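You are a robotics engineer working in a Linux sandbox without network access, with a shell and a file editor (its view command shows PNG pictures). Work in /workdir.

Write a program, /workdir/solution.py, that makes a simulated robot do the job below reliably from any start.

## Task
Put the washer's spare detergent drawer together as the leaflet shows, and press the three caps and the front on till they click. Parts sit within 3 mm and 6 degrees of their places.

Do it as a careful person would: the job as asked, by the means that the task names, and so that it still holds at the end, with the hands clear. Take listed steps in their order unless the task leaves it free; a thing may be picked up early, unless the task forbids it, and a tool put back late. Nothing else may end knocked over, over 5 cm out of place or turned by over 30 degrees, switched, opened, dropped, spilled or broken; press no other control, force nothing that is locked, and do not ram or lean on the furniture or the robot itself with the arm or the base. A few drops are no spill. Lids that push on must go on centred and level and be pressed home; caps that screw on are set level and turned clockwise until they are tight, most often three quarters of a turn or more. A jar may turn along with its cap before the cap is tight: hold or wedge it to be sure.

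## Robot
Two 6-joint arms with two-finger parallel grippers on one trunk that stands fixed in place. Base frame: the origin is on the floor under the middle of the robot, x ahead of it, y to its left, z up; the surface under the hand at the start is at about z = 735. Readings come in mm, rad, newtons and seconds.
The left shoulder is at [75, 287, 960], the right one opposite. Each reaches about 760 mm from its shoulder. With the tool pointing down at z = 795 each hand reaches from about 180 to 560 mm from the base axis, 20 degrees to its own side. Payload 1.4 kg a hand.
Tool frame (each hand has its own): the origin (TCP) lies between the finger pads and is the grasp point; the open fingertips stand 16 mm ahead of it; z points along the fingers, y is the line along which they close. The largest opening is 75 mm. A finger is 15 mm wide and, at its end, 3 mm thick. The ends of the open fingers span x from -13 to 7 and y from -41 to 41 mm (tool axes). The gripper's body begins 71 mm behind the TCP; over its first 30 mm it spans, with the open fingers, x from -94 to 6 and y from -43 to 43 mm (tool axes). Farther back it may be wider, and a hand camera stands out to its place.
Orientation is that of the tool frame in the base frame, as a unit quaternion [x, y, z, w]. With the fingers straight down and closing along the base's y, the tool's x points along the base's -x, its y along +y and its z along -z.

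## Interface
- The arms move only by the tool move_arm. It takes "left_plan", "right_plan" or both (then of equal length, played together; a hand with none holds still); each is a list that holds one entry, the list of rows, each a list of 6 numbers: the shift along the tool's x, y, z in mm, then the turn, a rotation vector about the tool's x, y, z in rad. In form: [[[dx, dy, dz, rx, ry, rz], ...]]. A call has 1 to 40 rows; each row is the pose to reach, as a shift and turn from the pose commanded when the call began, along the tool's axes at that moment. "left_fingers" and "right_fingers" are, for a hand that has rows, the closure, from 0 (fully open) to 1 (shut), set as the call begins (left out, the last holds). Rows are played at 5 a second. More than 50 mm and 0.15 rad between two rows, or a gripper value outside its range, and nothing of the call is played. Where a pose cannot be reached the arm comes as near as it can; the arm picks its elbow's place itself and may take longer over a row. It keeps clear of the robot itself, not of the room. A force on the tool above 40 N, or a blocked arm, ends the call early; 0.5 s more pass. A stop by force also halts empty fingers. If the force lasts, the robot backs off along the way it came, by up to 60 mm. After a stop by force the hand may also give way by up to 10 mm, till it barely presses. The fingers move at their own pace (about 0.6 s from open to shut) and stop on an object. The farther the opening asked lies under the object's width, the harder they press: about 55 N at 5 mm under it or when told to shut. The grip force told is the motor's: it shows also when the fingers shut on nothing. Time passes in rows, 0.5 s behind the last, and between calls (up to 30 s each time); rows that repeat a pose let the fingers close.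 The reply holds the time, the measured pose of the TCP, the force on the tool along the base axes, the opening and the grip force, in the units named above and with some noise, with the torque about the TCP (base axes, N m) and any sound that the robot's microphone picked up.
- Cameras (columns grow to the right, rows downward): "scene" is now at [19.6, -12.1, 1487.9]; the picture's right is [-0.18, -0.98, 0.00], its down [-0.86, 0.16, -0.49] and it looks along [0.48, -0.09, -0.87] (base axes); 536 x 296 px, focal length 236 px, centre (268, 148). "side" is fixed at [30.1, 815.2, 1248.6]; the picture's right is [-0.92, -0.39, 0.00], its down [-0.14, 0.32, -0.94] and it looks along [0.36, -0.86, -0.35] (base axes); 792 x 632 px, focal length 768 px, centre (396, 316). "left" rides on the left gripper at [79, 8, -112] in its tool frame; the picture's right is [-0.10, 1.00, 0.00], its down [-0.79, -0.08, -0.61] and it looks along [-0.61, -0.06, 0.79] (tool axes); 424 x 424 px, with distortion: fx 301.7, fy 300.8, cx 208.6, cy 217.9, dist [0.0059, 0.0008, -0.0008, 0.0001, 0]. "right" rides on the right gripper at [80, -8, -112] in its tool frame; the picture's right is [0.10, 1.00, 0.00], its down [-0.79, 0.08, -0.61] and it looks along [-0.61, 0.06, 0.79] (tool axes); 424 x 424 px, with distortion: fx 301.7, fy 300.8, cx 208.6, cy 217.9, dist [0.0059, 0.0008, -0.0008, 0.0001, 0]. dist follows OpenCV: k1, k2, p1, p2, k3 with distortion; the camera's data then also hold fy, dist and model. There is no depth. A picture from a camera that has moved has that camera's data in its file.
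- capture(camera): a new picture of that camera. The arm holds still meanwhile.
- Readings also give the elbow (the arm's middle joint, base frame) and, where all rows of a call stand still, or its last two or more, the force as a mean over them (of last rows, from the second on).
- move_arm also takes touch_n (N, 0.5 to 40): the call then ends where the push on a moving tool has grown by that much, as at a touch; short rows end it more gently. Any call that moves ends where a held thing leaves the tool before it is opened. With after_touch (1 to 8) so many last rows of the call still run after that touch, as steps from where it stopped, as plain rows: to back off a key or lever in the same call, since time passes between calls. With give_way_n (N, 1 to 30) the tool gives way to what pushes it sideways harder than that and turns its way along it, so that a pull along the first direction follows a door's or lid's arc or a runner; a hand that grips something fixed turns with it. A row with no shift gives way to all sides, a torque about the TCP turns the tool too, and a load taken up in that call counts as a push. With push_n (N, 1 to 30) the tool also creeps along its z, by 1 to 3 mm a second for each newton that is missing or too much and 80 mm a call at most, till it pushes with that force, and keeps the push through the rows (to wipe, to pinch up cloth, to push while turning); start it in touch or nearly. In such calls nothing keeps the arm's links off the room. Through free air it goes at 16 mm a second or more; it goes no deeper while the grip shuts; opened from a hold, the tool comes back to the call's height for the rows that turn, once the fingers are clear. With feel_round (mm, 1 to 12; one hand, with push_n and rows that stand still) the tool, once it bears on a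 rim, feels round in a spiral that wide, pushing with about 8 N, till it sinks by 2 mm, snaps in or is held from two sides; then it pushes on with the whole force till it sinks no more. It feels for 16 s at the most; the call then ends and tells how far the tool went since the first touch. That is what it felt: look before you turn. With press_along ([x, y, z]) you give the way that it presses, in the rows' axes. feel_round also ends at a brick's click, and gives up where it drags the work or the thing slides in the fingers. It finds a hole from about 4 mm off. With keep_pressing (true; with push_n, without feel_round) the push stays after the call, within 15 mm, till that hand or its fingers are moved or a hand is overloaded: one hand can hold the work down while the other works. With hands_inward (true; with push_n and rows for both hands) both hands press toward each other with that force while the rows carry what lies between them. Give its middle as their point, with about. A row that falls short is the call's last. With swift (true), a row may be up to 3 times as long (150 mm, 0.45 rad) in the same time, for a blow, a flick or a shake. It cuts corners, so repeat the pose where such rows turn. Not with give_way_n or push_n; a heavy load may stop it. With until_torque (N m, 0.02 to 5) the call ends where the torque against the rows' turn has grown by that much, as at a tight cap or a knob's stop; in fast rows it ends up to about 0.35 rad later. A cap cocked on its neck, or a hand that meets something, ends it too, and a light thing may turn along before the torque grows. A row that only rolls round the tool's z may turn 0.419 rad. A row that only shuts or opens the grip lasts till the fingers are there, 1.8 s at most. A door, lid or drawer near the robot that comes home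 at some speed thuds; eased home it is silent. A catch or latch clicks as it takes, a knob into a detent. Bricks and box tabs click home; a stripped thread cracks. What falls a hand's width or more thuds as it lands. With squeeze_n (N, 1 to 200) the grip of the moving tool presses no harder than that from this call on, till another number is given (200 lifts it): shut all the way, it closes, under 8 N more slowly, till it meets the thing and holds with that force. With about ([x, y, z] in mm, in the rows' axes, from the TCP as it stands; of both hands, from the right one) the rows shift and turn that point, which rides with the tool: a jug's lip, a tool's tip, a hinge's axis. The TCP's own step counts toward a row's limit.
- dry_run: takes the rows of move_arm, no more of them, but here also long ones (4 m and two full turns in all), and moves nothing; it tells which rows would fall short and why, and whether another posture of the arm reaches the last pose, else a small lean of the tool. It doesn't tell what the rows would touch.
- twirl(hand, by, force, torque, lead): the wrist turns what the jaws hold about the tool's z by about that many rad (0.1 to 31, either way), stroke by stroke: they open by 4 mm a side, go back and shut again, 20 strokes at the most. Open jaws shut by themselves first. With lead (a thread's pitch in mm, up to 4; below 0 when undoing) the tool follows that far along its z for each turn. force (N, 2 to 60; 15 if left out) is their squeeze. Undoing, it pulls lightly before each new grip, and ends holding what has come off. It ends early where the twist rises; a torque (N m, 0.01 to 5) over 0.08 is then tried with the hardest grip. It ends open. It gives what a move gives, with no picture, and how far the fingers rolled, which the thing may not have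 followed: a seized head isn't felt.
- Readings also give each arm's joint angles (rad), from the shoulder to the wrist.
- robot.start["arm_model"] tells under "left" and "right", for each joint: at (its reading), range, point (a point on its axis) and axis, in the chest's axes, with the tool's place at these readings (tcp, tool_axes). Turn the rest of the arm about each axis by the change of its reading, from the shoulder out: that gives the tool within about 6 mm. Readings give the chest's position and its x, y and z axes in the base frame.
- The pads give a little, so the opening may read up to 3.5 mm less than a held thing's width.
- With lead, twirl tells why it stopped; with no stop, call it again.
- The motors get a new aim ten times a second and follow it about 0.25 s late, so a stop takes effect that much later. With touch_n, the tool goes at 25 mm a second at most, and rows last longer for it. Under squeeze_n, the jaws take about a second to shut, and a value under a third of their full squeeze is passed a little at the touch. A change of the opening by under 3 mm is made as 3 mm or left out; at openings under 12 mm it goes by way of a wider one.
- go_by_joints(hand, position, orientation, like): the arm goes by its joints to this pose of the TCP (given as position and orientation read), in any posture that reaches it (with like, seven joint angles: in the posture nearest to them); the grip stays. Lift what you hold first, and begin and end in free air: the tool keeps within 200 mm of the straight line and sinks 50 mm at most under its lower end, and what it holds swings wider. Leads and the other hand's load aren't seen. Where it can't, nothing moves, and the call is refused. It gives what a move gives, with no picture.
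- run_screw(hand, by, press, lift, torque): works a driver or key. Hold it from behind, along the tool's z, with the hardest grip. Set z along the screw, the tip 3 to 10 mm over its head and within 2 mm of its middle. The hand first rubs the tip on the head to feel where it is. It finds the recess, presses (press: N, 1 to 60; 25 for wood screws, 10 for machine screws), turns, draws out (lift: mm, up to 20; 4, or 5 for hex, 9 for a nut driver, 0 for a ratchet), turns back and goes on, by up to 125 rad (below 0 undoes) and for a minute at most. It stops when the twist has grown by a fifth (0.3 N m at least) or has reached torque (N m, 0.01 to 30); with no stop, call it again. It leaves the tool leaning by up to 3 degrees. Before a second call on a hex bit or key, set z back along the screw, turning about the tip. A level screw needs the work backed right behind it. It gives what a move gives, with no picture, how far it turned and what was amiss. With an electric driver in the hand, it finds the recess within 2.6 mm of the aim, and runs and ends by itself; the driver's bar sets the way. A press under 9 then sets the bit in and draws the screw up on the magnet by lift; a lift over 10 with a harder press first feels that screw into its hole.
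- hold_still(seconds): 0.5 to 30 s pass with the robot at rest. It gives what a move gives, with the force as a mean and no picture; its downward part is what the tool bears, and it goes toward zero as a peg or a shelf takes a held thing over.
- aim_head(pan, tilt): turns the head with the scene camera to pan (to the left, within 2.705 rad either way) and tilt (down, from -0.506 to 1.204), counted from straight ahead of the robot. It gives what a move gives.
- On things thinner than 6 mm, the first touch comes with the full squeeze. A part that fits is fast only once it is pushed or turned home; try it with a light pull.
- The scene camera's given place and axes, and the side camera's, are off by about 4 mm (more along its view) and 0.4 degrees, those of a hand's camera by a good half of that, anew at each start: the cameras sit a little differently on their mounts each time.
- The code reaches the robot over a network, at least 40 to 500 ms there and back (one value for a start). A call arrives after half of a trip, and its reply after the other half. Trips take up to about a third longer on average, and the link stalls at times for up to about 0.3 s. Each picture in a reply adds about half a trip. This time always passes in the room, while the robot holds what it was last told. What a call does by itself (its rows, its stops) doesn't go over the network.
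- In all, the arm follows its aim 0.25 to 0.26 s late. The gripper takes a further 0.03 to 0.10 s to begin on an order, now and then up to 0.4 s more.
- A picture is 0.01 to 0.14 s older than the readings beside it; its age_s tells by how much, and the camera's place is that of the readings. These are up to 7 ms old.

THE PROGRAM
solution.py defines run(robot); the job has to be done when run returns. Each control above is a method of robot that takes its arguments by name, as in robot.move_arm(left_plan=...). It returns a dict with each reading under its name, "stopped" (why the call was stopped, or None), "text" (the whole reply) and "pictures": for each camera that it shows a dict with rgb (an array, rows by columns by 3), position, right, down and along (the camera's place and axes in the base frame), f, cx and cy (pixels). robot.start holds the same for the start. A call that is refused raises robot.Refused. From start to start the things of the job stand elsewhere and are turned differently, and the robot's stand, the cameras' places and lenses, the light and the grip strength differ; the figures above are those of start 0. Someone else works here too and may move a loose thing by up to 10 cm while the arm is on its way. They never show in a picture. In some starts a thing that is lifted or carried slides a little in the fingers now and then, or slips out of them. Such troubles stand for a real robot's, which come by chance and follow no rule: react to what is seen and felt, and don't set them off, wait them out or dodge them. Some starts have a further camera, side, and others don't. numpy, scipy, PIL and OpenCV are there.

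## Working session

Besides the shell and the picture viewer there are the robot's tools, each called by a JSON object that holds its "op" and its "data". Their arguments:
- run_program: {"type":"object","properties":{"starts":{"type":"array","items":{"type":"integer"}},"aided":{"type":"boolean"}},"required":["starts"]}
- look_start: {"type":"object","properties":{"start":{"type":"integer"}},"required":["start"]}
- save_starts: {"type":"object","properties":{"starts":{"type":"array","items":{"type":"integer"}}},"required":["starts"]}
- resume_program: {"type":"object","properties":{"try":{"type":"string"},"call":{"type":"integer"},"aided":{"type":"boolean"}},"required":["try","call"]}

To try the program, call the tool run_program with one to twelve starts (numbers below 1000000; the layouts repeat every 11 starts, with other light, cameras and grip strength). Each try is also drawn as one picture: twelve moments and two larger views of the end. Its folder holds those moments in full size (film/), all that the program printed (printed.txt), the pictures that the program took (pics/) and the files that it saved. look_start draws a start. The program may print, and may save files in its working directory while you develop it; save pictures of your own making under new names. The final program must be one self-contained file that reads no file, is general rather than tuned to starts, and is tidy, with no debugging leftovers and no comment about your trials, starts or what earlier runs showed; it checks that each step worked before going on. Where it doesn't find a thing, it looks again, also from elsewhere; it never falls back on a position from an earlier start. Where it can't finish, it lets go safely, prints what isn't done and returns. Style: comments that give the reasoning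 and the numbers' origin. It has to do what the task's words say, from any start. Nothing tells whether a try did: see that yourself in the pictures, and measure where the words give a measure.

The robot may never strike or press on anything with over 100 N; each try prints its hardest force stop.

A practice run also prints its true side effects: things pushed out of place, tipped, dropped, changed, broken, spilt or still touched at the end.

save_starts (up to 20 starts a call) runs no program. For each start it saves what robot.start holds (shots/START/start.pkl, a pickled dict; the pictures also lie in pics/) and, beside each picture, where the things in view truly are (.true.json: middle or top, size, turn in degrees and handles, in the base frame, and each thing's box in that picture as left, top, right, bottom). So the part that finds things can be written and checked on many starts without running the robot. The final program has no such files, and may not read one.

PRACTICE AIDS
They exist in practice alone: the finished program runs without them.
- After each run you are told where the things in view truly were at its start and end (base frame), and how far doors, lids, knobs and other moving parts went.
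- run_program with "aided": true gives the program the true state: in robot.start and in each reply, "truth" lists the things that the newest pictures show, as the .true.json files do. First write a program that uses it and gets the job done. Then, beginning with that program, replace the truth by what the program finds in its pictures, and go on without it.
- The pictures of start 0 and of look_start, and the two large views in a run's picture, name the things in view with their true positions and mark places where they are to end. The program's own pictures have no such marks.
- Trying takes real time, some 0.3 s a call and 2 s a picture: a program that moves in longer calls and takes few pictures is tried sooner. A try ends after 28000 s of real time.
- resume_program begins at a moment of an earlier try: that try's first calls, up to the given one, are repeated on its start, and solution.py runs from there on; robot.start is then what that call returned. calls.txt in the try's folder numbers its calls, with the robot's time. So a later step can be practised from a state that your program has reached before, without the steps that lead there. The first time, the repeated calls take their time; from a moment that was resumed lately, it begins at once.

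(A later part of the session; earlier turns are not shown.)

```bash
cd /workdir; wc -l src/* dev/*.py; cat src/10_geom* src/20_shape* src/25_parts*
```

```text
   100 src/10_geom.py
    74 src/20_shape.py
    46 src/25_parts.py
   198 src/30_view.py
    88 src/40_belief.py
   295 src/50_arm.py
   393 src/60_things.py
   205 src/70_plan.py
   411 src/80_job.py
    17 dev/build.py
    13 dev/camposes.py
    25 dev/colfit.py
    36 dev/colstat.py
     5 dev/data.py
    46 dev/e1.py
   156 dev/fit0.py
    53 dev/header.py
    90 dev/kin0.py
    87 dev/kin1.py
    15 dev/lag.py
   105 dev/lib.py
    24 dev/lib2.py
    20 dev/m_cap.py
    19 dev/m_div.py
    31 dev/m_finger.py
    22 dev/m_front.py
    30 dev/m_front2.py
    17 dev/m_front3.py
     9 dev/m_front4.py
    17 dev/m_ins.py
    25 dev/m_shell.py
    29 dev/m_shell2.py
    15 dev/mont.py
    11 dev/mv.py
    20 dev/parts0.py
    20 dev/rec.py
    15 dev/t.py
    28 dev/t2.py
    23 dev/t3.py
    11 dev/t_col.py
    29 dev/t_hand.py
    17 dev/t_head.py
    14 dev/t_map.py
    29 dev/t_plan.py
    39 dev/x1.py
    57 dev/x2.py
    26 dev/x3.py
    41 dev/x4.py
    77 dev/x5.py
  3173 total
import itertools
from collections import namedtuple
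from functools import cached_property, lru_cache

import cv2
import numpy as np
from numpy.lib.stride_tricks import sliding_window_view
from scipy.linalg import block_diag
from scipy.spatial import ConvexHull
from scipy.spatial.transform import Rotation

cv2.setNumThreads(1)

# ---------------------------------------------------------------- geometry
# Poses are 4 x 4 matrices in mm; all helpers take stacks of them as well.

DEG = np.pi / 180
X, Y, Z = EYE = np.eye(3)
DOWN = np.diag([-1., 1., -1.])      # tool axes with the fingers straight down
norm = np.linalg.norm


def turn(v):
    """Rotation matrices of rotation vectors (Rodrigues' formula)."""
    v = np.asarray(v, float)
    a = norm(v, axis=-1)[..., None, None] / np.pi
    k = np.zeros(v.shape + (3,))
    k[..., (2, 0, 1), (1, 2, 0)] = v
    k[..., (1, 2, 0), (2, 0, 1)] = -v
    return EYE + np.sinc(a) * k + 0.5 * np.sinc(a / 2) ** 2 * k @ k


def rx(angle):
    return turn(np.multiply.outer(angle, EYE[0]))


def ry(angle):
    return turn(np.multiply.outer(angle, EYE[1]))


def rz(angle):
    return turn(np.multiply.outer(angle, EYE[2]))


def frame(axes=EYE, place=(0, 0, 0)):
    pose = np.zeros(np.broadcast_shapes(np.shape(axes)[:-2], np.shape(place)[:-1]) + (4, 4))
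    pose[..., :3, :3], pose[..., :3, 3], pose[..., 3, 3] = axes, place, 1
    return pose


def shift(x=0., y=0., z=0.):
    return frame(place=(x, y, z))


def inverse(pose):
    axes = np.swapaxes(pose[..., :3, :3], -1, -2)
    return frame(axes, -(axes @ pose[..., :3, 3:])[..., 0])


def carry(pose, points):
    """Points (n x 3) given in `pose`, expressed in its parent."""
    return points @ np.swapaxes(pose[..., :3, :3], -1, -2) + pose[..., None, :3, 3]


def to_pose(step):
    """Pose of a six-vector: shift, then rotation vector."""
    step = np.asarray(step, float)
    return frame(turn(step[..., 3:]), step[..., :3])


def to_step(pose):
    spin = Rotation.from_matrix(pose[..., :3, :3].reshape(-1, 3, 3)).as_rotvec()
    return np.concatenate([pose[..., :3, 3], spin.reshape(pose.shape[:-2] + (3,))], -1)


def adjoint(pose):
    """Maps a small step in `pose` to the same motion as a step in its parent."""
    out = np.kron(np.eye(2), pose[:3, :3])
    out[:3, 3:] = np.cross(pose[:3, 3], pose[:3, :3].T).T
    return out


def between(a, b, share):
    """Poses on the straight way from a to b."""
    return a @ to_pose(np.multiply.outer(share, to_step(inverse(a) @ b)))


def unit(v):
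    return v / np.maximum(norm(v, axis=-1, keepdims=True), 1e-9)


def align(a, b):
    """The smallest rotation that turns direction a into direction b."""
    axis = np.cross(a, b)
    return turn(unit(axis) * np.arctan2(norm(axis), np.dot(a, b)))


def grid(*axes):
    """All combinations of the given values, one array for each axis."""
    return [a.ravel() for a in np.meshgrid(*axes, indexing='ij')]


# ------------------------------------------------------------------ shapes

COLOURS = TABLE, WOOD, WHITE, GREY, GREEN, YELLOW, BLUE = range(7)


def box(x0, x1, y0, y1, z0, z1):
    return np.transpose(grid((x0, x1), (y0, y1), (z0, z1))).astype(float)


def drum(radius, z0, z1):
    """An upright cylinder as a prism of 24 sides, true to 0.4 % of its radius."""
    angle, z = grid(np.arange(24) * 15 * DEG, (z0, z1))
    return np.c_[1.004 * radius * np.c_[np.cos(angle), np.sin(angle)], z]


def chamfered(x0, x1, y0, y1, z0, z1, c):
    """A box with its edges cut off at 45 degrees, to stand for a rounded one."""
    return np.vstack([box(*np.add((x0, x1, y0, y1, z0, z1), np.kron(c * (1 - axis), (1, -1))))
                      for axis in EYE])


class Shape:
    """A union of convex solids, given as (corners, colour), with points on its edges."""

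    def __init__(self, solids, spacing=3., creases=True):
        planes, marks = [], []
        for corners, _ in solids:
            hull = ConvexHull(corners)
            planes.append(np.unique(hull.equations.round(6), axis=0))
            for face, k in itertools.product(range(len(hull.simplices)), range(3)):
                other = hull.neighbors[face, k]
                n1, n2 = hull.equations[[face, other], :3]
                a, b = corners[np.delete(hull.simplices[face], k)]
                if other > face and n1 @ n2 < 0.9999 and norm(b - a) > 1:
                    count = max(1, round(norm(b - a) / spacing))
                    marks += [(a + (i + 0.5) / count * (b - a), (b - a) / count, n1, n2)
                              for i in range(count)]
        self.colours = np.array([colour for _, colour in solids])
        self.planes = np.vstack(planes).astype(np.float32)
        self.first = np.cumsum([0] + [len(p) for p in planes[:-1]])
        self.boxes = [((c.max(0) + c.min(0)) / 2, np.ptp(c, axis=0) / 2) for c, _ in solids]
        corners = np.vstack([c for c, _ in solids])
        self.corners = corners[ConvexHull(corners).vertices]
        self.middle = (corners.max(0) + corners.min(0)) / 2
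        self.half = np.ptp(corners, axis=0) / 2
        # An edge shows only where both of its faces lie open to the air.
        point, step, n1, n2 = np.swapaxes(marks, 0, 1)
        cosine = (n1 * n2).sum(1, keepdims=True)
        bare = ~(self.holds(point + 0.1 * (n1 + unit(cosine * n1 - n2)))
                 | self.holds(point + 0.1 * (n2 + unit(cosine * n2 - n1))))
        self.point, self.step, self.n1, self.n2 = point[bare], step[bare], n1[bare], n2[bare]
        self.sharp = (cosine[bare, 0] < 0.5) & creases

    def holds(self, points):
        depth = points @ self.planes[:, :3].T + self.planes[:, 3]
        return (np.maximum.reduceat(depth, self.first, axis=1) < 0).any(1)

    def hit(self, eye, rays):
        """Where each ray (of length 1) first enters a solid, and that solid's colour."""
        slope = rays.astype(np.float32) @ self.planes[:, :3].T + np.float32(1e-12)
        way = -(self.planes @ np.append(eye, 1).astype(np.float32)) / slope
        enter = np.maximum.reduceat(np.where(slope < 0, way, -np.inf), self.first, axis=1)
        leave = np.minimum.reduceat(np.where(slope > 0, way, np.inf), self.first, axis=1)
        enter[(leave < enter + 0.2) | (leave < 0)] = np.inf
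        return enter.min(1), self.colours[enter.argmin(1)]

    def outline(self, eye):
        """Numbers of the edge points in sight; a round side shows only at its rim."""
        rays = self.point - eye
        a, b = (rays * self.n1).sum(1) < 0, (rays * self.n2).sum(1) < 0
        seen = np.nonzero(np.where(self.sharp, a | b, a != b))[0]
        return seen[self.hit(eye, unit(rays[seen]))[0] > norm(rays[seen], axis=1) - 1]


# The parts' sizes were measured by fitting these solids to hand-camera pictures.
# Each has its origin in the middle of its underside.

POCKETS = {GREEN: -81., YELLOW: -6., BLUE: 69.}     # x in the shell, told by the floor labels
SLOTS = -54.2, 30.
FLOOR = 3.


def shell_solids():
    walls = [(-120, 120, -62.5, 62.5, 0, FLOOR), (-119, 108, -1, 2, 1, 35)]
    walls += [(-120, 120, y, y + 3, 0, 35) for y in (-62.5, 59.5)]
    walls += [(x, x + 3, -62.5, 62.5, 0, 35) for x in (-120, 117)]
    walls += [(x, x + 3, 1, 61, 1, 35) for x in (-45, 30, 105)]
    walls += [(x + side * 2.4, x + side * 4.4, y, y + 4.6, 1, 31.6)
              for x in SLOTS for side in (-1, 1) for y in (-60.5, -4.6)]
    labels = [(box(x - 30, x + 30, 8.75, 52.75, 1, 3.35), colour) for colour, x in POCKETS.items()]
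    return [(box(*wall), WHITE) for wall in walls] + labels


def insert_solids(colour):
    solids = [box(-35.2, 35.2, -28, 28, 0, 3), drum(10, 1, 5.5), drum(4.5, 1, 38.8)]
    solids += [box(-35.2, 35.2, side * 25.2, side * 28, 0, 45.7) for side in (-1, 1)]
    solids += [box(side * 32.4, side * 35.2, -28, 28, 0, 45.7) for side in (-1, 1)]
    return [(solid, colour) for solid in solids]


def cap_solids(colour):
    return [(drum(8.75, 0, 39), colour), (drum(11.8, 38.5, 41.8), colour)]


def front_solids():
    """A plate with a bridge, a tongue that hangs from it and two cheeks; a stripe and the handle."""
    body = [(-3.8, 13.3, -71.8, 71.8, 0, 52.7), (-13.3, 13.3, -71.8, 71.8, 33, 52.7),
            (-13.3, -9.3, -52.4, 52.4, 19.5, 35)]
    body += [(-13.3, 13.3, side * 64.2, side * 71.8, 0, 52.7) for side in (-1, 1)]
    return [(box(*part), WHITE) for part in body] + [
        (box(-4.1, 5.5, -60.3, 60.3, 52, 53), GREY), (chamfered(9, 20.7, -45, 45, 29.2, 38.8, 2), GREY)]


DIVIDER = [(box(-1.35, 1.35, -28.4, 28.4, 0, 31.7), GREY), (box(-1.35, 1.35, -14.7, 14.7, 1, 55.9), GREY)]
STAND = [(box(*part), WOOD) for side in (-1, 1) for part in (
    (side * 2.4, side * 7, -34.1, 34.1, 0, 11.5), (-7, 7, side * 29.3, side * 34.1, 0, 11.5))]
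BOARD = [(box(-380, 380, -117.5, 117.5, 0, 9), WOOD)]
PEG = [(drum(4.5, 0, 12), WOOD)]
```

```bash
cd /workdir; cat src/30_view* src/40_belief*
```

```text
# ---------------------------------------------------------------- pictures

# For each colour: mean, spread and correlations of log(red/green), log(blue/green) and
# log(green), sampled from the cameras' pictures under varied light.
PALETTE = np.array([
    [-.04, -.17, 5.24, .026, .031, .15, -.3, -.1, .6], [.13, -.28, 5.30, .05, .065, .17, -.8, -.8, .6],
    [.06, -.10, 5.29, .033, .048, .20, -.7, -.5, .6], [.11, -.15, 4.75, .045, .05, .22, -.7, -.5, .4],
    [-.48, -.51, 4.80, .18, .12, .35, .8, .3, .3], [.22, -1.11, 5.0, .075, .31, .33, -.66, -.84, .36],
    [-.34, .32, 4.65, .13, .105, .33, -.86, .5, -.7]]).reshape(-1, 3, 3)
ALIKE = np.eye(len(COLOURS), dtype=np.float32)
ALIKE[WHITE, GREY] = 0.5    # white in shadow looks grey
BEARINGS = 10               # edge directions that the search tells apart
SCATTER = np.outer(np.arange(400), (0.754878, 0.569840)) % 1    # spread evenly over a square


def camera_pose(picture):
    axes = np.transpose([picture['right'], picture['down'], picture['along']])
    return frame(Rotation.from_matrix(axes).as_matrix(), picture['position'])


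def blur(image, sigma):
    return cv2.GaussianBlur(image, (0, 0), sigma)


class View:
    """One picture with its lens. `free` marks the pixels that the robot doesn't cover.

    Poses are in the camera's frame; `others` are (shape, pose) of things that may hide one.
    """

    def __init__(self, picture, camera=None):
        self.camera = camera
        self.focal = np.array([picture['f'], picture.get('fy', picture['f'])])
        self.centre = np.array([picture['cx'], picture['cy']]) - 0.5
        self.lens = picture.get('dist', np.zeros(5))
        self.image = blur(picture['rgb'].astype(np.float32), 0.5)
        self.size = np.array(self.image.shape[1::-1])
        self.free = np.ones(self.image.shape[:2], np.uint8)

    def project(self, points):
        """Pixels of points (OpenCV's lens model)."""
        k1, k2, p1, p2 = self.lens[:4]
        flat = np.clip(points[..., :2] / np.maximum(points[..., 2:], 1), -3, 3)
        r2 = (flat * flat).sum(-1, keepdims=True)
        flat = flat * (1 + k1 * r2 + k2 * r2 * r2 + 2 * flat @ [[p2], [p1]]) + r2 * [p2, p1]
        return flat * self.focal + self.centre

    def ray(self, pixels):
        rays = np.insert((pixels - self.centre) / self.focal, 2, 1, axis=-1)
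        rays[..., :2] += (pixels - self.project(rays)) / self.focal
        return unit(rays)

    def read(self, image, pixels):
        u, v = np.moveaxis(np.clip(pixels, 0, self.size - 1).round().astype(int), -1, 0)
        return image[..., v, u]

    def shows(self, pixels):
        return ((pixels > 3) & (pixels < self.size - 4)).all(-1) & (self.read(self.free, pixels) > 0)

    def silhouette(self, corners, pose):
        mask = np.zeros_like(self.free)
        outline = cv2.convexHull(self.project(carry(pose, corners)).round().astype(np.int32))
        return cv2.fillConvexPoly(mask, outline, 1)

    @cached_property
    def colours(self):
        """For each colour, the chance that a pixel has it (Student's t, 5 degrees of freedom)."""
        logs = np.log(self.image + 20) @ np.float32([[1, 0, 0], [-1, -1, 1], [0, 1, 0]])
        chances = []
        for mean, spread, (a, b, c) in PALETTE:
            root = np.linalg.cholesky(np.outer(spread, spread) * [[1, a, b], [a, 1, c], [b, c, 1]])
            far = (logs - np.float32(mean)) @ np.float32(np.linalg.inv(root).T)
            chances.append((1 + (far * far).sum(-1) / 5) ** -4 / np.float32(root.diagonal().prod()))
        # The added 1 stands for all colours that aren't in the palette.
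        return np.array(chances) / (sum(chances) + 1) * self.free

    @cached_property
    def contours(self):
        """For each direction, how much of an edge (0 to 1) runs by a pixel."""
        du, dv = (cv2.Sobel(self.image, -1, *order, scale=1 / 8) for order in ((1, 0), (0, 1)))
        uu, uv, vv = (du * du).sum(-1), (du * dv).sum(-1), (dv * dv).sum(-1)
        maps = []
        for angle in np.arange(BEARINGS) * np.pi / BEARINGS:
            c, s = float(np.cos(angle)), float(np.sin(angle))
            across = np.abs(c * c * uu + 2 * c * s * uv + s * s * vv)
            clean = np.sqrt(across) - 1.5 * np.sqrt(np.abs(uu + vv - across))
            maps.append(blur(np.clip(clean / 12, 0, 1) * self.free, 0.8))
        return np.array(maps)

    def unhidden(self, points, others):
        clear = np.ones(len(points), bool)
        for other, where in others:
            way = other.hit(inverse(where)[:3, 3], unit(points) @ where[:3, :3])[0]
            clear &= way > norm(points, axis=1) - 3
        return clear

    def edges(self, shape, pose, others=()):
        """Points, lengths, pixels and picture normals of the shape's edges in sight."""
        seen = shape.outline(inverse(pose)[:3, 3])
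        points = carry(pose, shape.point[seen])
        pixels = self.project(points)
        along = self.project(points + unit(shape.step[seen]) @ pose[:3, :3].T) - pixels
        # An edge that points at the camera has no direction in the picture.
        keep = self.shows(pixels) & (norm(along, axis=1) * points[:, 2] > 0.3 * self.focal[0])
        keep[keep] = self.unhidden(points[keep], others)
        normals = unit(along[keep])[:, ::-1] * (-1, 1)
        return shape.point[seen[keep]], norm(shape.step[seen[keep]], axis=1), pixels[keep], normals

    def faces(self, shape, pose, others=()):
        """Pixels spread over the shape's faces in sight, their colours, and whether enough of
        it shows for a fit: a fifth, or 5000 pixels."""
        outline = self.project(carry(pose, shape.corners))
        framed = np.clip(outline, 0, self.size)
        pixels = framed.min(0) + SCATTER * np.ptp(framed, axis=0)
        rays = self.ray(pixels)
        way, colours = shape.hit(inverse(pose)[:3, 3], rays @ pose[:3, :3])
        keep = np.isfinite(way) & self.shows(pixels)
        keep[keep] = self.unhidden(rays[keep] * way[keep, None], others)
        area = keep.mean() * np.ptp(framed, axis=0).prod()
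        return pixels[keep], colours[keep], area > min(5000, 0.2 * np.isfinite(way).mean() * np.ptp(outline, axis=0).prod())

    def agreement(self, shape, pose, others=(), colours=None):
        """How well (0 to 1) the picture has the shape's colours where the shape would be."""
        pixels, wanted, _ = self.faces(shape, pose, others)
        chances = self.read(self.colours if colours is None else colours, pixels)
        return (chances.T * ALIKE[wanted]).sum() / max(len(pixels), 1)

    def slide(self, shape, poses, reach, others=(), colours=None):
        """Slides each pose over the picture, by up to `reach` pixels, to where its colours
        and edges suit best. Gives (score, pose), the best first."""
        stride = 1 + reach // 20
        reach -= reach % stride
        colours = np.tensordot(ALIKE, self.colours if colours is None else colours, 1)
        maps = np.pad(np.concatenate([colours, self.contours]), ((0, 0), (reach, reach), (reach, reach)))
        windows = sliding_window_view(maps, (2 * reach + 1,) * 2, (1, 2))[..., ::stride, ::stride]
        found = []
        for pose in poses:
            _, _, rims, normals = self.edges(shape, pose, others)
            pixels, wanted, _ = self.faces(shape, pose, others)
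            if min(len(rims), len(pixels)) < 6:
                continue
            bearings = np.round(np.arctan2(*normals.T[::-1]) / np.pi * BEARINGS).astype(int) % BEARINGS
            score = sum(windows[(layers, *spots.round().astype(int).T[::-1])].mean(0)
                        for layers, spots in ((wanted, pixels), (len(COLOURS) + bearings, rims)))
            move = np.array(np.unravel_index(score.argmax(), score.shape))[::-1] * stride - reach
            # Turned about the camera, a shape keeps its looks.
            swing = align(self.ray(pixels.mean(0)), self.ray(pixels.mean(0) + move))
            found.append((score.max(), frame(swing) @ pose))
        return sorted(found, key=lambda entry: -entry[0])

    def match(self, pixels, normals, reach):
        """The nearest strong edge across each point: its offset in pixels and a weight."""
        steps = np.arange(-reach - 1.5, reach + 1.6, 0.5)
        lines = pixels[:, None] + steps[:, None] * normals[:, None]
        profile = 0
        for aside in (-1, 0, 1):
            where = (lines + aside * normals[:, None, ::-1] * (1, -1)).astype(np.float32)
            profile += cv2.remap(self.image, where, None, cv2.INTER_CUBIC,
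                                 borderMode=cv2.BORDER_REPLICATE) / 3
        slope = norm(profile[:, 2:] - profile[:, :-2], axis=2)
        before, here, after = slope[:, :-2], slope[:, 1:-1], slope[:, 2:]
        # Grain gives slopes of up to 4 levels a pixel; 20 is a plain edge.
        strength = np.where((here > before) & (here >= after) & (here > 4), np.minimum(here / 20, 1), 0)
        offset = steps[2:-2] + 0.25 * (before - after) / np.minimum(before - 2 * here + after, -1e-6)
        best = (strength * np.exp(-0.5 * (steps[2:-2] / (0.6 * reach)) ** 2)).argmax(1)
        rows = np.arange(len(best))
        return np.where(strength[rows, best] > 0, offset[rows, best], 0), strength[rows, best]

    def fit(self, shape, pose, guess, spread, others=(), reaches=(4, 3, 2, 2)):
        """Pulls a shape's edges onto the picture's, held by `guess` with covariance `spread`.

        Gives the pose, the share of edges that match and the edges' information matrix.
        """
        hold = np.linalg.inv(spread)
        for reach in reaches:
            points, lengths, pixels, normals = self.edges(shape, pose, others)
            if len(points) < 6:
                return guess, 0., np.zeros((6, 6))
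            offset, strength = self.match(pixels, normals, reach)
            target = pixels + offset[:, None] * normals
            for _ in range(3):
                seen = carry(pose, points)
                miss = ((self.project(seen) - target) * normals).sum(1)
                pull = np.c_[normals, -(normals * seen[:, :2]).sum(1) / seen[:, 2]]
                pull = pull * self.focal[0] / seen[:, 2:] @ pose[:3, :3]
                slope = np.c_[pull, np.cross(points, pull)]
                # Neighbours err alike: 6 pixels of edge count as one reading good to 0.6.
                weight = (strength * np.minimum(lengths * self.focal[0] / seen[:, 2] / 6, 1)
                          / 0.6 ** 2 / (1 + (miss / (0.3 * reach)) ** 2))
                information = slope.T @ (slope * weight[:, None])
                pose = pose @ to_pose(-np.linalg.solve(
                    information + hold, slope.T @ (weight * miss) + hold @ to_step(inverse(guess) @ pose)))
        # A long thing's short ends alone tell how far along it lies, so rare directions count more.
        lengths = lengths / np.sqrt((normals @ normals.T) ** 4 @ lengths)
        share = (strength * np.exp(-0.5 * (miss / 0.7) ** 2)) @ lengths / lengths.sum()
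        return pose, share, information


# ------------------------------------------------------------------ belief

def spreads(shifts, degrees):
    """Standard deviations of a pose, from mm and degrees."""
    return np.r_[np.ones(3) * shifts, np.ones(3) * degrees * DEG]


class Belief:
    """One Kalman filter over the errors of the arms and cameras and the poses of the things.

    The readings are off by up to 2 cm and 7 degrees and the fits leave under 1 mm, so
    everything is aimed by what the cameras see; the filter carries that from look to look.
    """

    def __init__(self):
        self.covariance = np.zeros((0, 0))
        self.members = []

    def enrol(self, member, spread):
        first = len(self.covariance)
        self.covariance = block_diag(self.covariance, np.diag(spread ** 2))
        self.members.append(member)
        return np.arange(first, first + len(spread))

    def loosen(self, entries, covariance, afresh=False):
        if afresh:
            self.covariance[entries] = self.covariance[:, entries] = 0
        self.covariance[np.ix_(entries, entries)] += covariance

    def learn(self, slope, spread, step, information):
        """Takes in a fit that moved a pose by `step` from its forecast (covariance `spread`)."""
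        gain = self.covariance @ slope.T @ np.linalg.inv(spread)
        left = np.linalg.inv(information + np.linalg.inv(spread))
        self.covariance -= gain @ (spread - left) @ gain.T
        self.covariance = (self.covariance + self.covariance.T) / 2
        for member in self.members:
            member.correct(gain[member.entries] @ step)


class Node:
    """A pose that rides on a parent: an arm, another node, or None for the room."""

    def __init__(self, belief, parent=None, local=frame(), spread=np.zeros(6)):
        self.belief, self.parent, self.local = belief, parent, local
        self.entries = belief.enrol(self, spread)

    @property
    def pose(self):
        return self.parent.pose @ self.local if self.parent else self.local

    def slope(self):
        """How a small step of this pose depends on the filter's entries."""
        own = np.eye(len(self.belief.covariance))[self.entries]
        return own + adjoint(inverse(self.local)) @ self.parent.slope() if self.parent else own

    def correct(self, step):
        self.local = self.local @ to_pose(step)

    def seen_from(self, other):
        """This pose in another's frame, and its slope."""
        if other is None:
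            return self.pose, self.slope()
        pose = inverse(other.pose) @ self.pose
        return pose, self.slope() - adjoint(inverse(pose)) @ other.slope()

    def attach(self, parent, symmetry=frame()):
        """Goes over to another parent, or to other axes of a symmetric thing, without moving."""
        pose, slope = self.seen_from(parent)
        change = np.eye(slope.shape[1])
        change[self.entries] = adjoint(inverse(symmetry)) @ slope
        self.belief.covariance = change @ self.belief.covariance @ change.T
        self.parent, self.local = parent, pose @ symmetry

    def noise(self, spread, local=None):
        """Covariance of this pose for spreads given along the parent's axes. What rides on an
        arm pivots about the TCP, anything else about its own origin."""
        local = self.local if local is None else local
        change = adjoint(inverse(local if isinstance(self.parent, Arm) else frame(local[:3, :3])))
        return change @ np.diag(spread ** 2) @ change.T

    def loosen(self, spread):
        self.belief.loosen(self.entries, self.noise(spread))

    def put(self, parent, local, spread):
        self.parent, self.local = parent, local
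        self.belief.loosen(self.entries, self.noise(spread), afresh=True)
```

```bash
cd /workdir; cat src/50_arm*
```

```text
# -------------------------------------------------------------------- arms
# Joints: azimuth, shoulder, elbow, wrist pitch, wrist side, roll. The lengths (mm) are
# those of robot.start['arm_model'].

UPPER_ARM, FOREARM, WRIST, BEND = 264., 252.24, 74., 0.24017
TCP = np.array([44., 0, 166.2])                 # from the wrist's centre, in the tool's axes
HIGH = np.array([0, 0, 1.75, 1.25, 0, 0])       # hand drawn in, 26 cm over the table
STIFFNESS = np.array([80., 80, 80, 10, 10, 10]) * 1000      # N mm / rad, from presses on the table
APPROACH = np.array([0.5, 1, 0.6, -1.5, 0.5, 0.5])      # how the joints turn in a fine approach: about straight down
FULL_WIDTH = 75.

# A finger's cuts along the tool's z: (z, least x, thickness), from its outline in the pictures.
FINGER = np.array([(16, -6.2, 2.7), (-10.5, -27, 7.5), (-34, -50, 17.3), (-60, -95, 28)])


class Trouble(Exception):
    """A step didn't go as planned."""


class Blocked(Trouble):
    """No grip on a part leads anywhere."""

    def __init__(self, part):
        super().__init__(f'the {part.name} can\'t be gripped')
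        self.part = part


def finger_solids(width):
    solids = []
    for side in (-1, 1):
        cuts = [box(x, 5.5, side * width / 2, side * (width / 2 + thick), z, z)[::2] for z, x, thick in FINGER]
        solids += [(np.vstack(pair), GREY) for pair in zip(cuts, cuts[1:])]
    return solids


def densify(way):
    """Joint angles along a way, at most 3 degrees apart."""
    parts = [np.linspace(a, b, 2 + int(np.abs(b - a).max() / (3 * DEG)))[1:] for a, b in zip(way, way[1:])]
    return np.vstack([way[0], *parts])


def link_angles(q):
    """How far the upper arm, the forearm and the wrist lean from upright."""
    return np.cumsum(q[..., 1:4], -1) - (0, BEND, 0)


def weight_torque(q):
    """Torque of the arm's weight on each joint (N m), for links of 1.5, 1.0 and 0.9 kg."""
    lean = link_angles(q)
    torque = np.zeros(q.shape)
    torque[..., 3:0:-1] = np.cumsum((np.sin(lean) * (7.9, 4.5, 1.4))[..., ::-1], -1)
    torque[..., 4] = -0.5 * np.sin(q[..., 4]) * np.cos(lean[..., 2])
    return torque


def friction(q):
    """How far each joint trails its command while it moves (measured in free moves)."""
    return ((0.28, 0.37, 0.7, 0.55, 0.75, 0.65) + np.abs(weight_torque(q)) * (0, 0.1, 0.05, 0.3, 0.2, 0)) * DEG


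class Arm:
    """An arm's kinematics, its errors and its plain moves.

    The errors are five sets of six: joint offsets, sag under weight, a shift and turn of
    the hand along the room's axes, gear play, and what each move adds by chance. Their
    spreads come from comparing readings with pictures of the shell from many sides.
    """
    OFFSET, SAG, DRIFT, PLAY, CHANCE = np.arange(30).reshape(5, 6)
    SPREAD = np.r_[np.array([.6, 1.2, .9, 2.2, 1, 2.4, 0, .1, .1, .1, .1, 0]) * DEG,
                   spreads((6, 3, 4), (.7, .4, .4)), np.full(6, .08 * DEG), np.full(6, .04 * DEG)]

    def __init__(self, robot, side, belief):
        self.robot, self.side, self.belief = robot, side, belief
        left = side == 'left'
        self.base = np.array([60, 300 if left else -300, 960.])
        self.signs = np.array([-1, 1, 1, 1, 1, -1] if left else [1, 1, 1, 1, -1, 1])
        self.limits = np.sort(self.from_readings(np.transpose(robot.start['arm_model'][side]['range'])), 0)
        self.parking = HIGH + (85 * DEG * np.sign(self.base[1]), 0, 0, 0, 0, 0)
        self.reply = robot.start
        self.command = self.read_pose()
        self.heading = np.zeros(6)      # the way that each joint moved last
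        self.trim = np.zeros(6)         # what the last fine approach needed beyond friction()
        self.error = np.zeros(30)
        self.error[self.PLAY[0]] = -0.15 * DEG
        self.entries = belief.enrol(self, self.SPREAD)
        mount = inverse(self.command) @ camera_pose(robot.start['pictures'][side])
        self.camera = Node(belief, self, mount, spreads(2.5, 0.25))
        self.aim = None                 # the command that ended the last fine approach
        self.held, self.held_width = None, 0.
        self.snapped = False            # whether a snap was heard since this was last cleared

    def from_readings(self, angles):
        """The third of the seven readings is a dummy; the side joint reads 90 degrees when straight."""
        return (np.delete(angles, 2, -1) - (0, 0, 0, 0, np.pi / 2, 0)) * self.signs

    def read_pose(self):
        axes = Rotation.from_quat(self.reply[self.side + '_orientation']).as_matrix()
        return frame(axes, self.reply[self.side + '_position'])

    @property
    def q(self):
        return self.from_readings(self.reply[self.side + '_joint angles'])

    @property
    def width(self):
        return self.reply[self.side + '_width']

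    @property
    def holding(self):
        """Empty fingers shut to 0; the thinnest part keeps them over 2 mm apart."""
        return self.width > max(1.2, self.held_width - 4)

    def forward(self, q):
        """The tool's pose as it is read at these joint angles."""
        lean = link_angles(q)
        out = 20 + np.sin(lean) @ (UPPER_ARM, FOREARM, WRIST)
        up = np.cos(lean) @ (UPPER_ARM, FOREARM, WRIST)
        axes = rz(q[..., 0]) @ ry(lean[..., 2] - np.pi) @ rx(q[..., 4]) @ DOWN @ rz(q[..., 5])
        wrist = np.stack([out * np.cos(q[..., 0]), out * np.sin(q[..., 0]), up], -1)
        return frame(axes, self.base + wrist + axes @ TCP)

    def backward(self, pose):
        """Joint angles that read as this pose; out of reach, the elbow comes out straight."""
        x, y, z = np.moveaxis(pose[..., :3, 3] - pose[..., :3, :3] @ TCP - self.base, -1, 0)
        azimuth = np.arctan2(y, x)
        axes = rz(-azimuth) @ pose[..., :3, :3]
        lean = np.arctan2(axes[..., 0, 2], axes[..., 2, 2]) % (2 * np.pi)
        out, up = np.hypot(x, y) - 20 - WRIST * np.sin(lean), z - WRIST * np.cos(lean)
        cosine = (out ** 2 + up ** 2 - UPPER_ARM ** 2 - FOREARM ** 2) / (2 * UPPER_ARM * FOREARM)
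        knee = np.arccos(np.clip(cosine, -1, 1))
        shoulder = np.arctan2(out, up) - np.arctan2(FOREARM * np.sin(knee), UPPER_ARM + FOREARM * np.cos(knee))
        return np.stack([azimuth, shoulder, knee + BEND, lean - shoulder - knee - BEND,
                         np.arcsin(np.clip(axes[..., 1, 2], -1, 1)),
                         np.arctan2(axes[..., 1, 0], axes[..., 1, 1])], -1)

    def slack(self, q):
        """The angle left to the nearest joint limit, or to an elbow that is nearly straight."""
        to_limits = np.minimum(q - self.limits[0], self.limits[1] - q).min(-1)
        return np.minimum(to_limits, q[..., 2] - BEND - 0.3)

    def joint_error(self, q, error):
        return (error[..., self.OFFSET] + error[..., self.SAG] * weight_torque(q)
                + error[..., self.PLAY] * self.heading + error[..., self.CHANCE])

    def true_pose(self, q, error=None):
        error = self.error if error is None else error
        pose, drift = self.forward(q + self.joint_error(q, error)), error[..., self.DRIFT]
        return frame(turn(drift[..., 3:]) @ pose[..., :3, :3], pose[..., :3, 3] + drift[..., :3])

    def solve(self, pose):
        """The readings at which the tool truly has this pose."""
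        drift = self.error[self.DRIFT]
        q = self.backward(frame(turn(-drift[3:]) @ pose[..., :3, :3], pose[..., :3, 3] - drift[:3]))
        return q - self.joint_error(q - self.joint_error(q, self.error), self.error)

    @property
    def pose(self):
        return self.true_pose(self.q)

    def slope(self):
        slope = np.zeros((6, len(self.belief.covariance)))
        nudged = self.true_pose(self.q, self.error + 1e-5 * np.eye(30))
        slope[:, self.entries] = to_step(inverse(self.pose) @ nudged).T / 1e-5
        return slope

    def correct(self, step):
        self.error = self.error + step

    def note(self, reply):
        """Takes new readings. The error model fits only nearby: it loses 1 mm in 20 degrees."""
        before, self.reply = self.q, reply
        self.snapped |= any(sound in str(reply.get('heard')) for sound in ('snap', 'click'))
        change = self.q - before
        moved = np.abs(change) > 0.25 * DEG
        self.error[self.CHANCE[moved]] = 0
        self.belief.loosen(self.entries[self.CHANCE[moved]], np.diag(self.SPREAD[self.CHANCE[moved]] ** 2), True)
        self.belief.loosen(self.entries[self.DRIFT], np.diag(spreads(1, 0.15) ** 2) * norm(change) / (20 * DEG))
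        self.heading = np.where(moved, np.sign(change), self.heading)

    def play(self, rows, width=None, **options):
        """Commands these joint angles one after the other."""
        goals = self.forward(np.asarray(rows))
        poses = []
        for a, b in zip([self.command, *goals], goals):
            # A row may be 50 mm and 0.15 rad long.
            step = to_step(inverse(a) @ b)
            count = 1 + int(max(norm(step[:3]) / 48, norm(step[3:]) / 0.145))
            poses += list(between(a, b, np.arange(1, count + 1) / count))
        if width is not None:
            options[self.side + '_fingers'] = float(np.clip(1 - width / FULL_WIDTH, 0, 1))
        for first in range(0, len(poses), 40):
            part = np.array(poses[first:first + 40])
            plan = to_step(inverse(self.command) @ part).round(5).tolist()
            self.note(self.robot.move_arm(**{self.side + '_plan': [plan]}, **options))
            self.command = part[-1]
            REPLY(self)  # DEV
            if self.reply['stopped'] or 'out of reach' in self.reply['text']:
                reason = self.reply['stopped'] or 'out of reach'
                self.reset_command()
                raise Trouble(f'the {self.side} arm halted: {reason}')
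            if self.held and not self.holding:
                raise Trouble(f'the {self.held.name} slipped out of the fingers')

    def reset_command(self):
        """After a halt the command is unknown; going by joints to the present pose sets it anew."""
        self.command = self.read_pose()
        try:
            self.note(self.robot.go_by_joints(
                hand=self.side, position=self.command[:3, 3].tolist(), like=self.reply[self.side + '_joint angles'],
                orientation=Rotation.from_matrix(self.command[:3, :3]).as_quat().tolist()))
        except self.robot.Refused:
            pass

    def bend(self, q, force, point):
        """What to add to the joints' commands for a downward force at this point of the tool."""
        heights = carry(self.forward(q[..., None, :] + 1e-5 * np.eye(7, 6)), point[None])[..., 0, 2]
        return force * (heights[..., 6:] - heights[..., :6]) / 1e-5 / STIFFNESS

    def carrying(self, q):
        """Commands that keep the joints at these angles under the held thing's weight."""
        if not self.held:
            return q
        return q - self.bend(q, self.held.weight, carry(self.held.local, self.held.shape.middle[None])[0])

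    def move(self, way, width=None, speed=40.):
        """Goes through these joint angles at `speed` mm a row, leading each joint by its friction."""
        way = densify([self.q, *way])
        poses = self.forward(way)
        steps = to_step(inverse(poses[:-1]) @ poses[1:])
        # 0.003 rad of turn count as one mm of way.
        length = np.cumsum(np.r_[0, np.maximum(norm(steps[:, :3], axis=1), norm(steps[:, 3:], axis=1) / 0.003)])
        count = 2 + int(length[-1] / speed)
        share = np.convolve(np.ones(count) / count, (0.3, 0.4, 0.2, 0.1)).cumsum()      # eased in and out
        rows = np.transpose([np.interp(share * length[-1], length, joint) for joint in way.T])
        lead = friction(rows) * np.clip(np.diff(rows, axis=0, prepend=way[:1]) / (0.05 * DEG), -1, 1)
        lead[-3:] = lead[-4]
        rows = self.carrying(rows)
        self.play([*(rows + lead), rows[-1] + lead[-1], rows[-1]], width)

    def line(self, pose, speed=15.):
        self.move(self.solve(between(self.pose, pose, np.linspace(0, 1, 6)[1:])), speed=speed)

    def settle(self, pose, point, within, tries=3):
        """Brings `point` of the tool to its place in `pose`, coming from 2 cm higher up.

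        Friction leaves a joint anywhere within a degree of its command, but the same slow
        approach repeats to about 0.5 mm, so it is repeated with what it lacked added.
        """
        for attempt in range(tries):
            goal = self.carrying(self.solve(pose))
            lead = friction(goal) * np.sign(APPROACH) + self.trim
            back = np.outer(0.6 ** np.arange(8), -2.4 * DEG * APPROACH)
            first = goal + back[0] - friction(goal) * np.sign(APPROACH)
            self.aim = goal + lead
            self.play([(self.q + first) / 2, first, first, *(goal + back[1:] + lead), self.aim, self.aim])
            lacking = self.solve(pose) - self.q
            self.trim = np.clip(self.trim + 0.6 * np.clip(lacking, -DEG, DEG), -2 * DEG, 2 * DEG)
            miss = carry(self.pose, point[None])[0] - carry(pose, point[None])[0]
            LOG('   settle', miss.round(2), (lacking / DEG).round(2), (self.trim / DEG).round(2))  # DEV
            if np.abs(miss * (1, 1, 0.3)).max() < within and np.abs(lacking).max() < 0.6 * DEG:
                break

    def descend(self, depth):
        """Goes on from a fine approach, straight down, with the command that served there."""
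        line = frame(place=np.outer((0, 0.2, 0.4, 0.6, 0.8, 1, 1), -Z * depth)) @ self.pose
        goals = self.solve(line)
        self.play(self.aim + goals[1:] - goals[0])

    def relax(self, width=None, **options):
        """Takes the command back to where the arm is, and sets the fingers."""
        self.play([self.q] * (2 if width is None else 7), width, **options)

    def press(self, start, way, strongest):
        """From a touch at `start`, presses the fingertips straight down till something snaps.

        The wrist is soft, so each joint is commanded ahead by the bend that the force gives it.
        The force grows by 2.5 N only while nothing yields, lest the arm shoot forward like a
        spring; once the tips have gone all the `way`, 8 N more are enough.
        """
        force, depth, tips = 4., 0., Z * FINGER[0, 0]
        while force <= strongest and not self.snapped:
            q = self.solve(shift(z=-depth - 2) @ start)
            self.play([q + self.bend(q, force - 1, tips), q + self.bend(q, force, tips)])
            before, depth = depth, max(depth, start[2, 3] - self.pose[2, 3])
            LOG('   press', force, (to_step(inverse(start) @ self.pose) / spreads(1, 1)).round(1), self.reply[self.side + '_wrist_force'], self.snapped)  # DEV
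            if depth > way:
                strongest = min(strongest, force + 8)
            if depth < before + 1:
                force += 2.5
            if depth > min(way, 30) + 8:
                break
        q = self.solve(shift(z=-depth) @ start)
        self.play([q + self.bend(q, share * force, tips) for share in (0.6, 0.3, 0.1, 0)])
```

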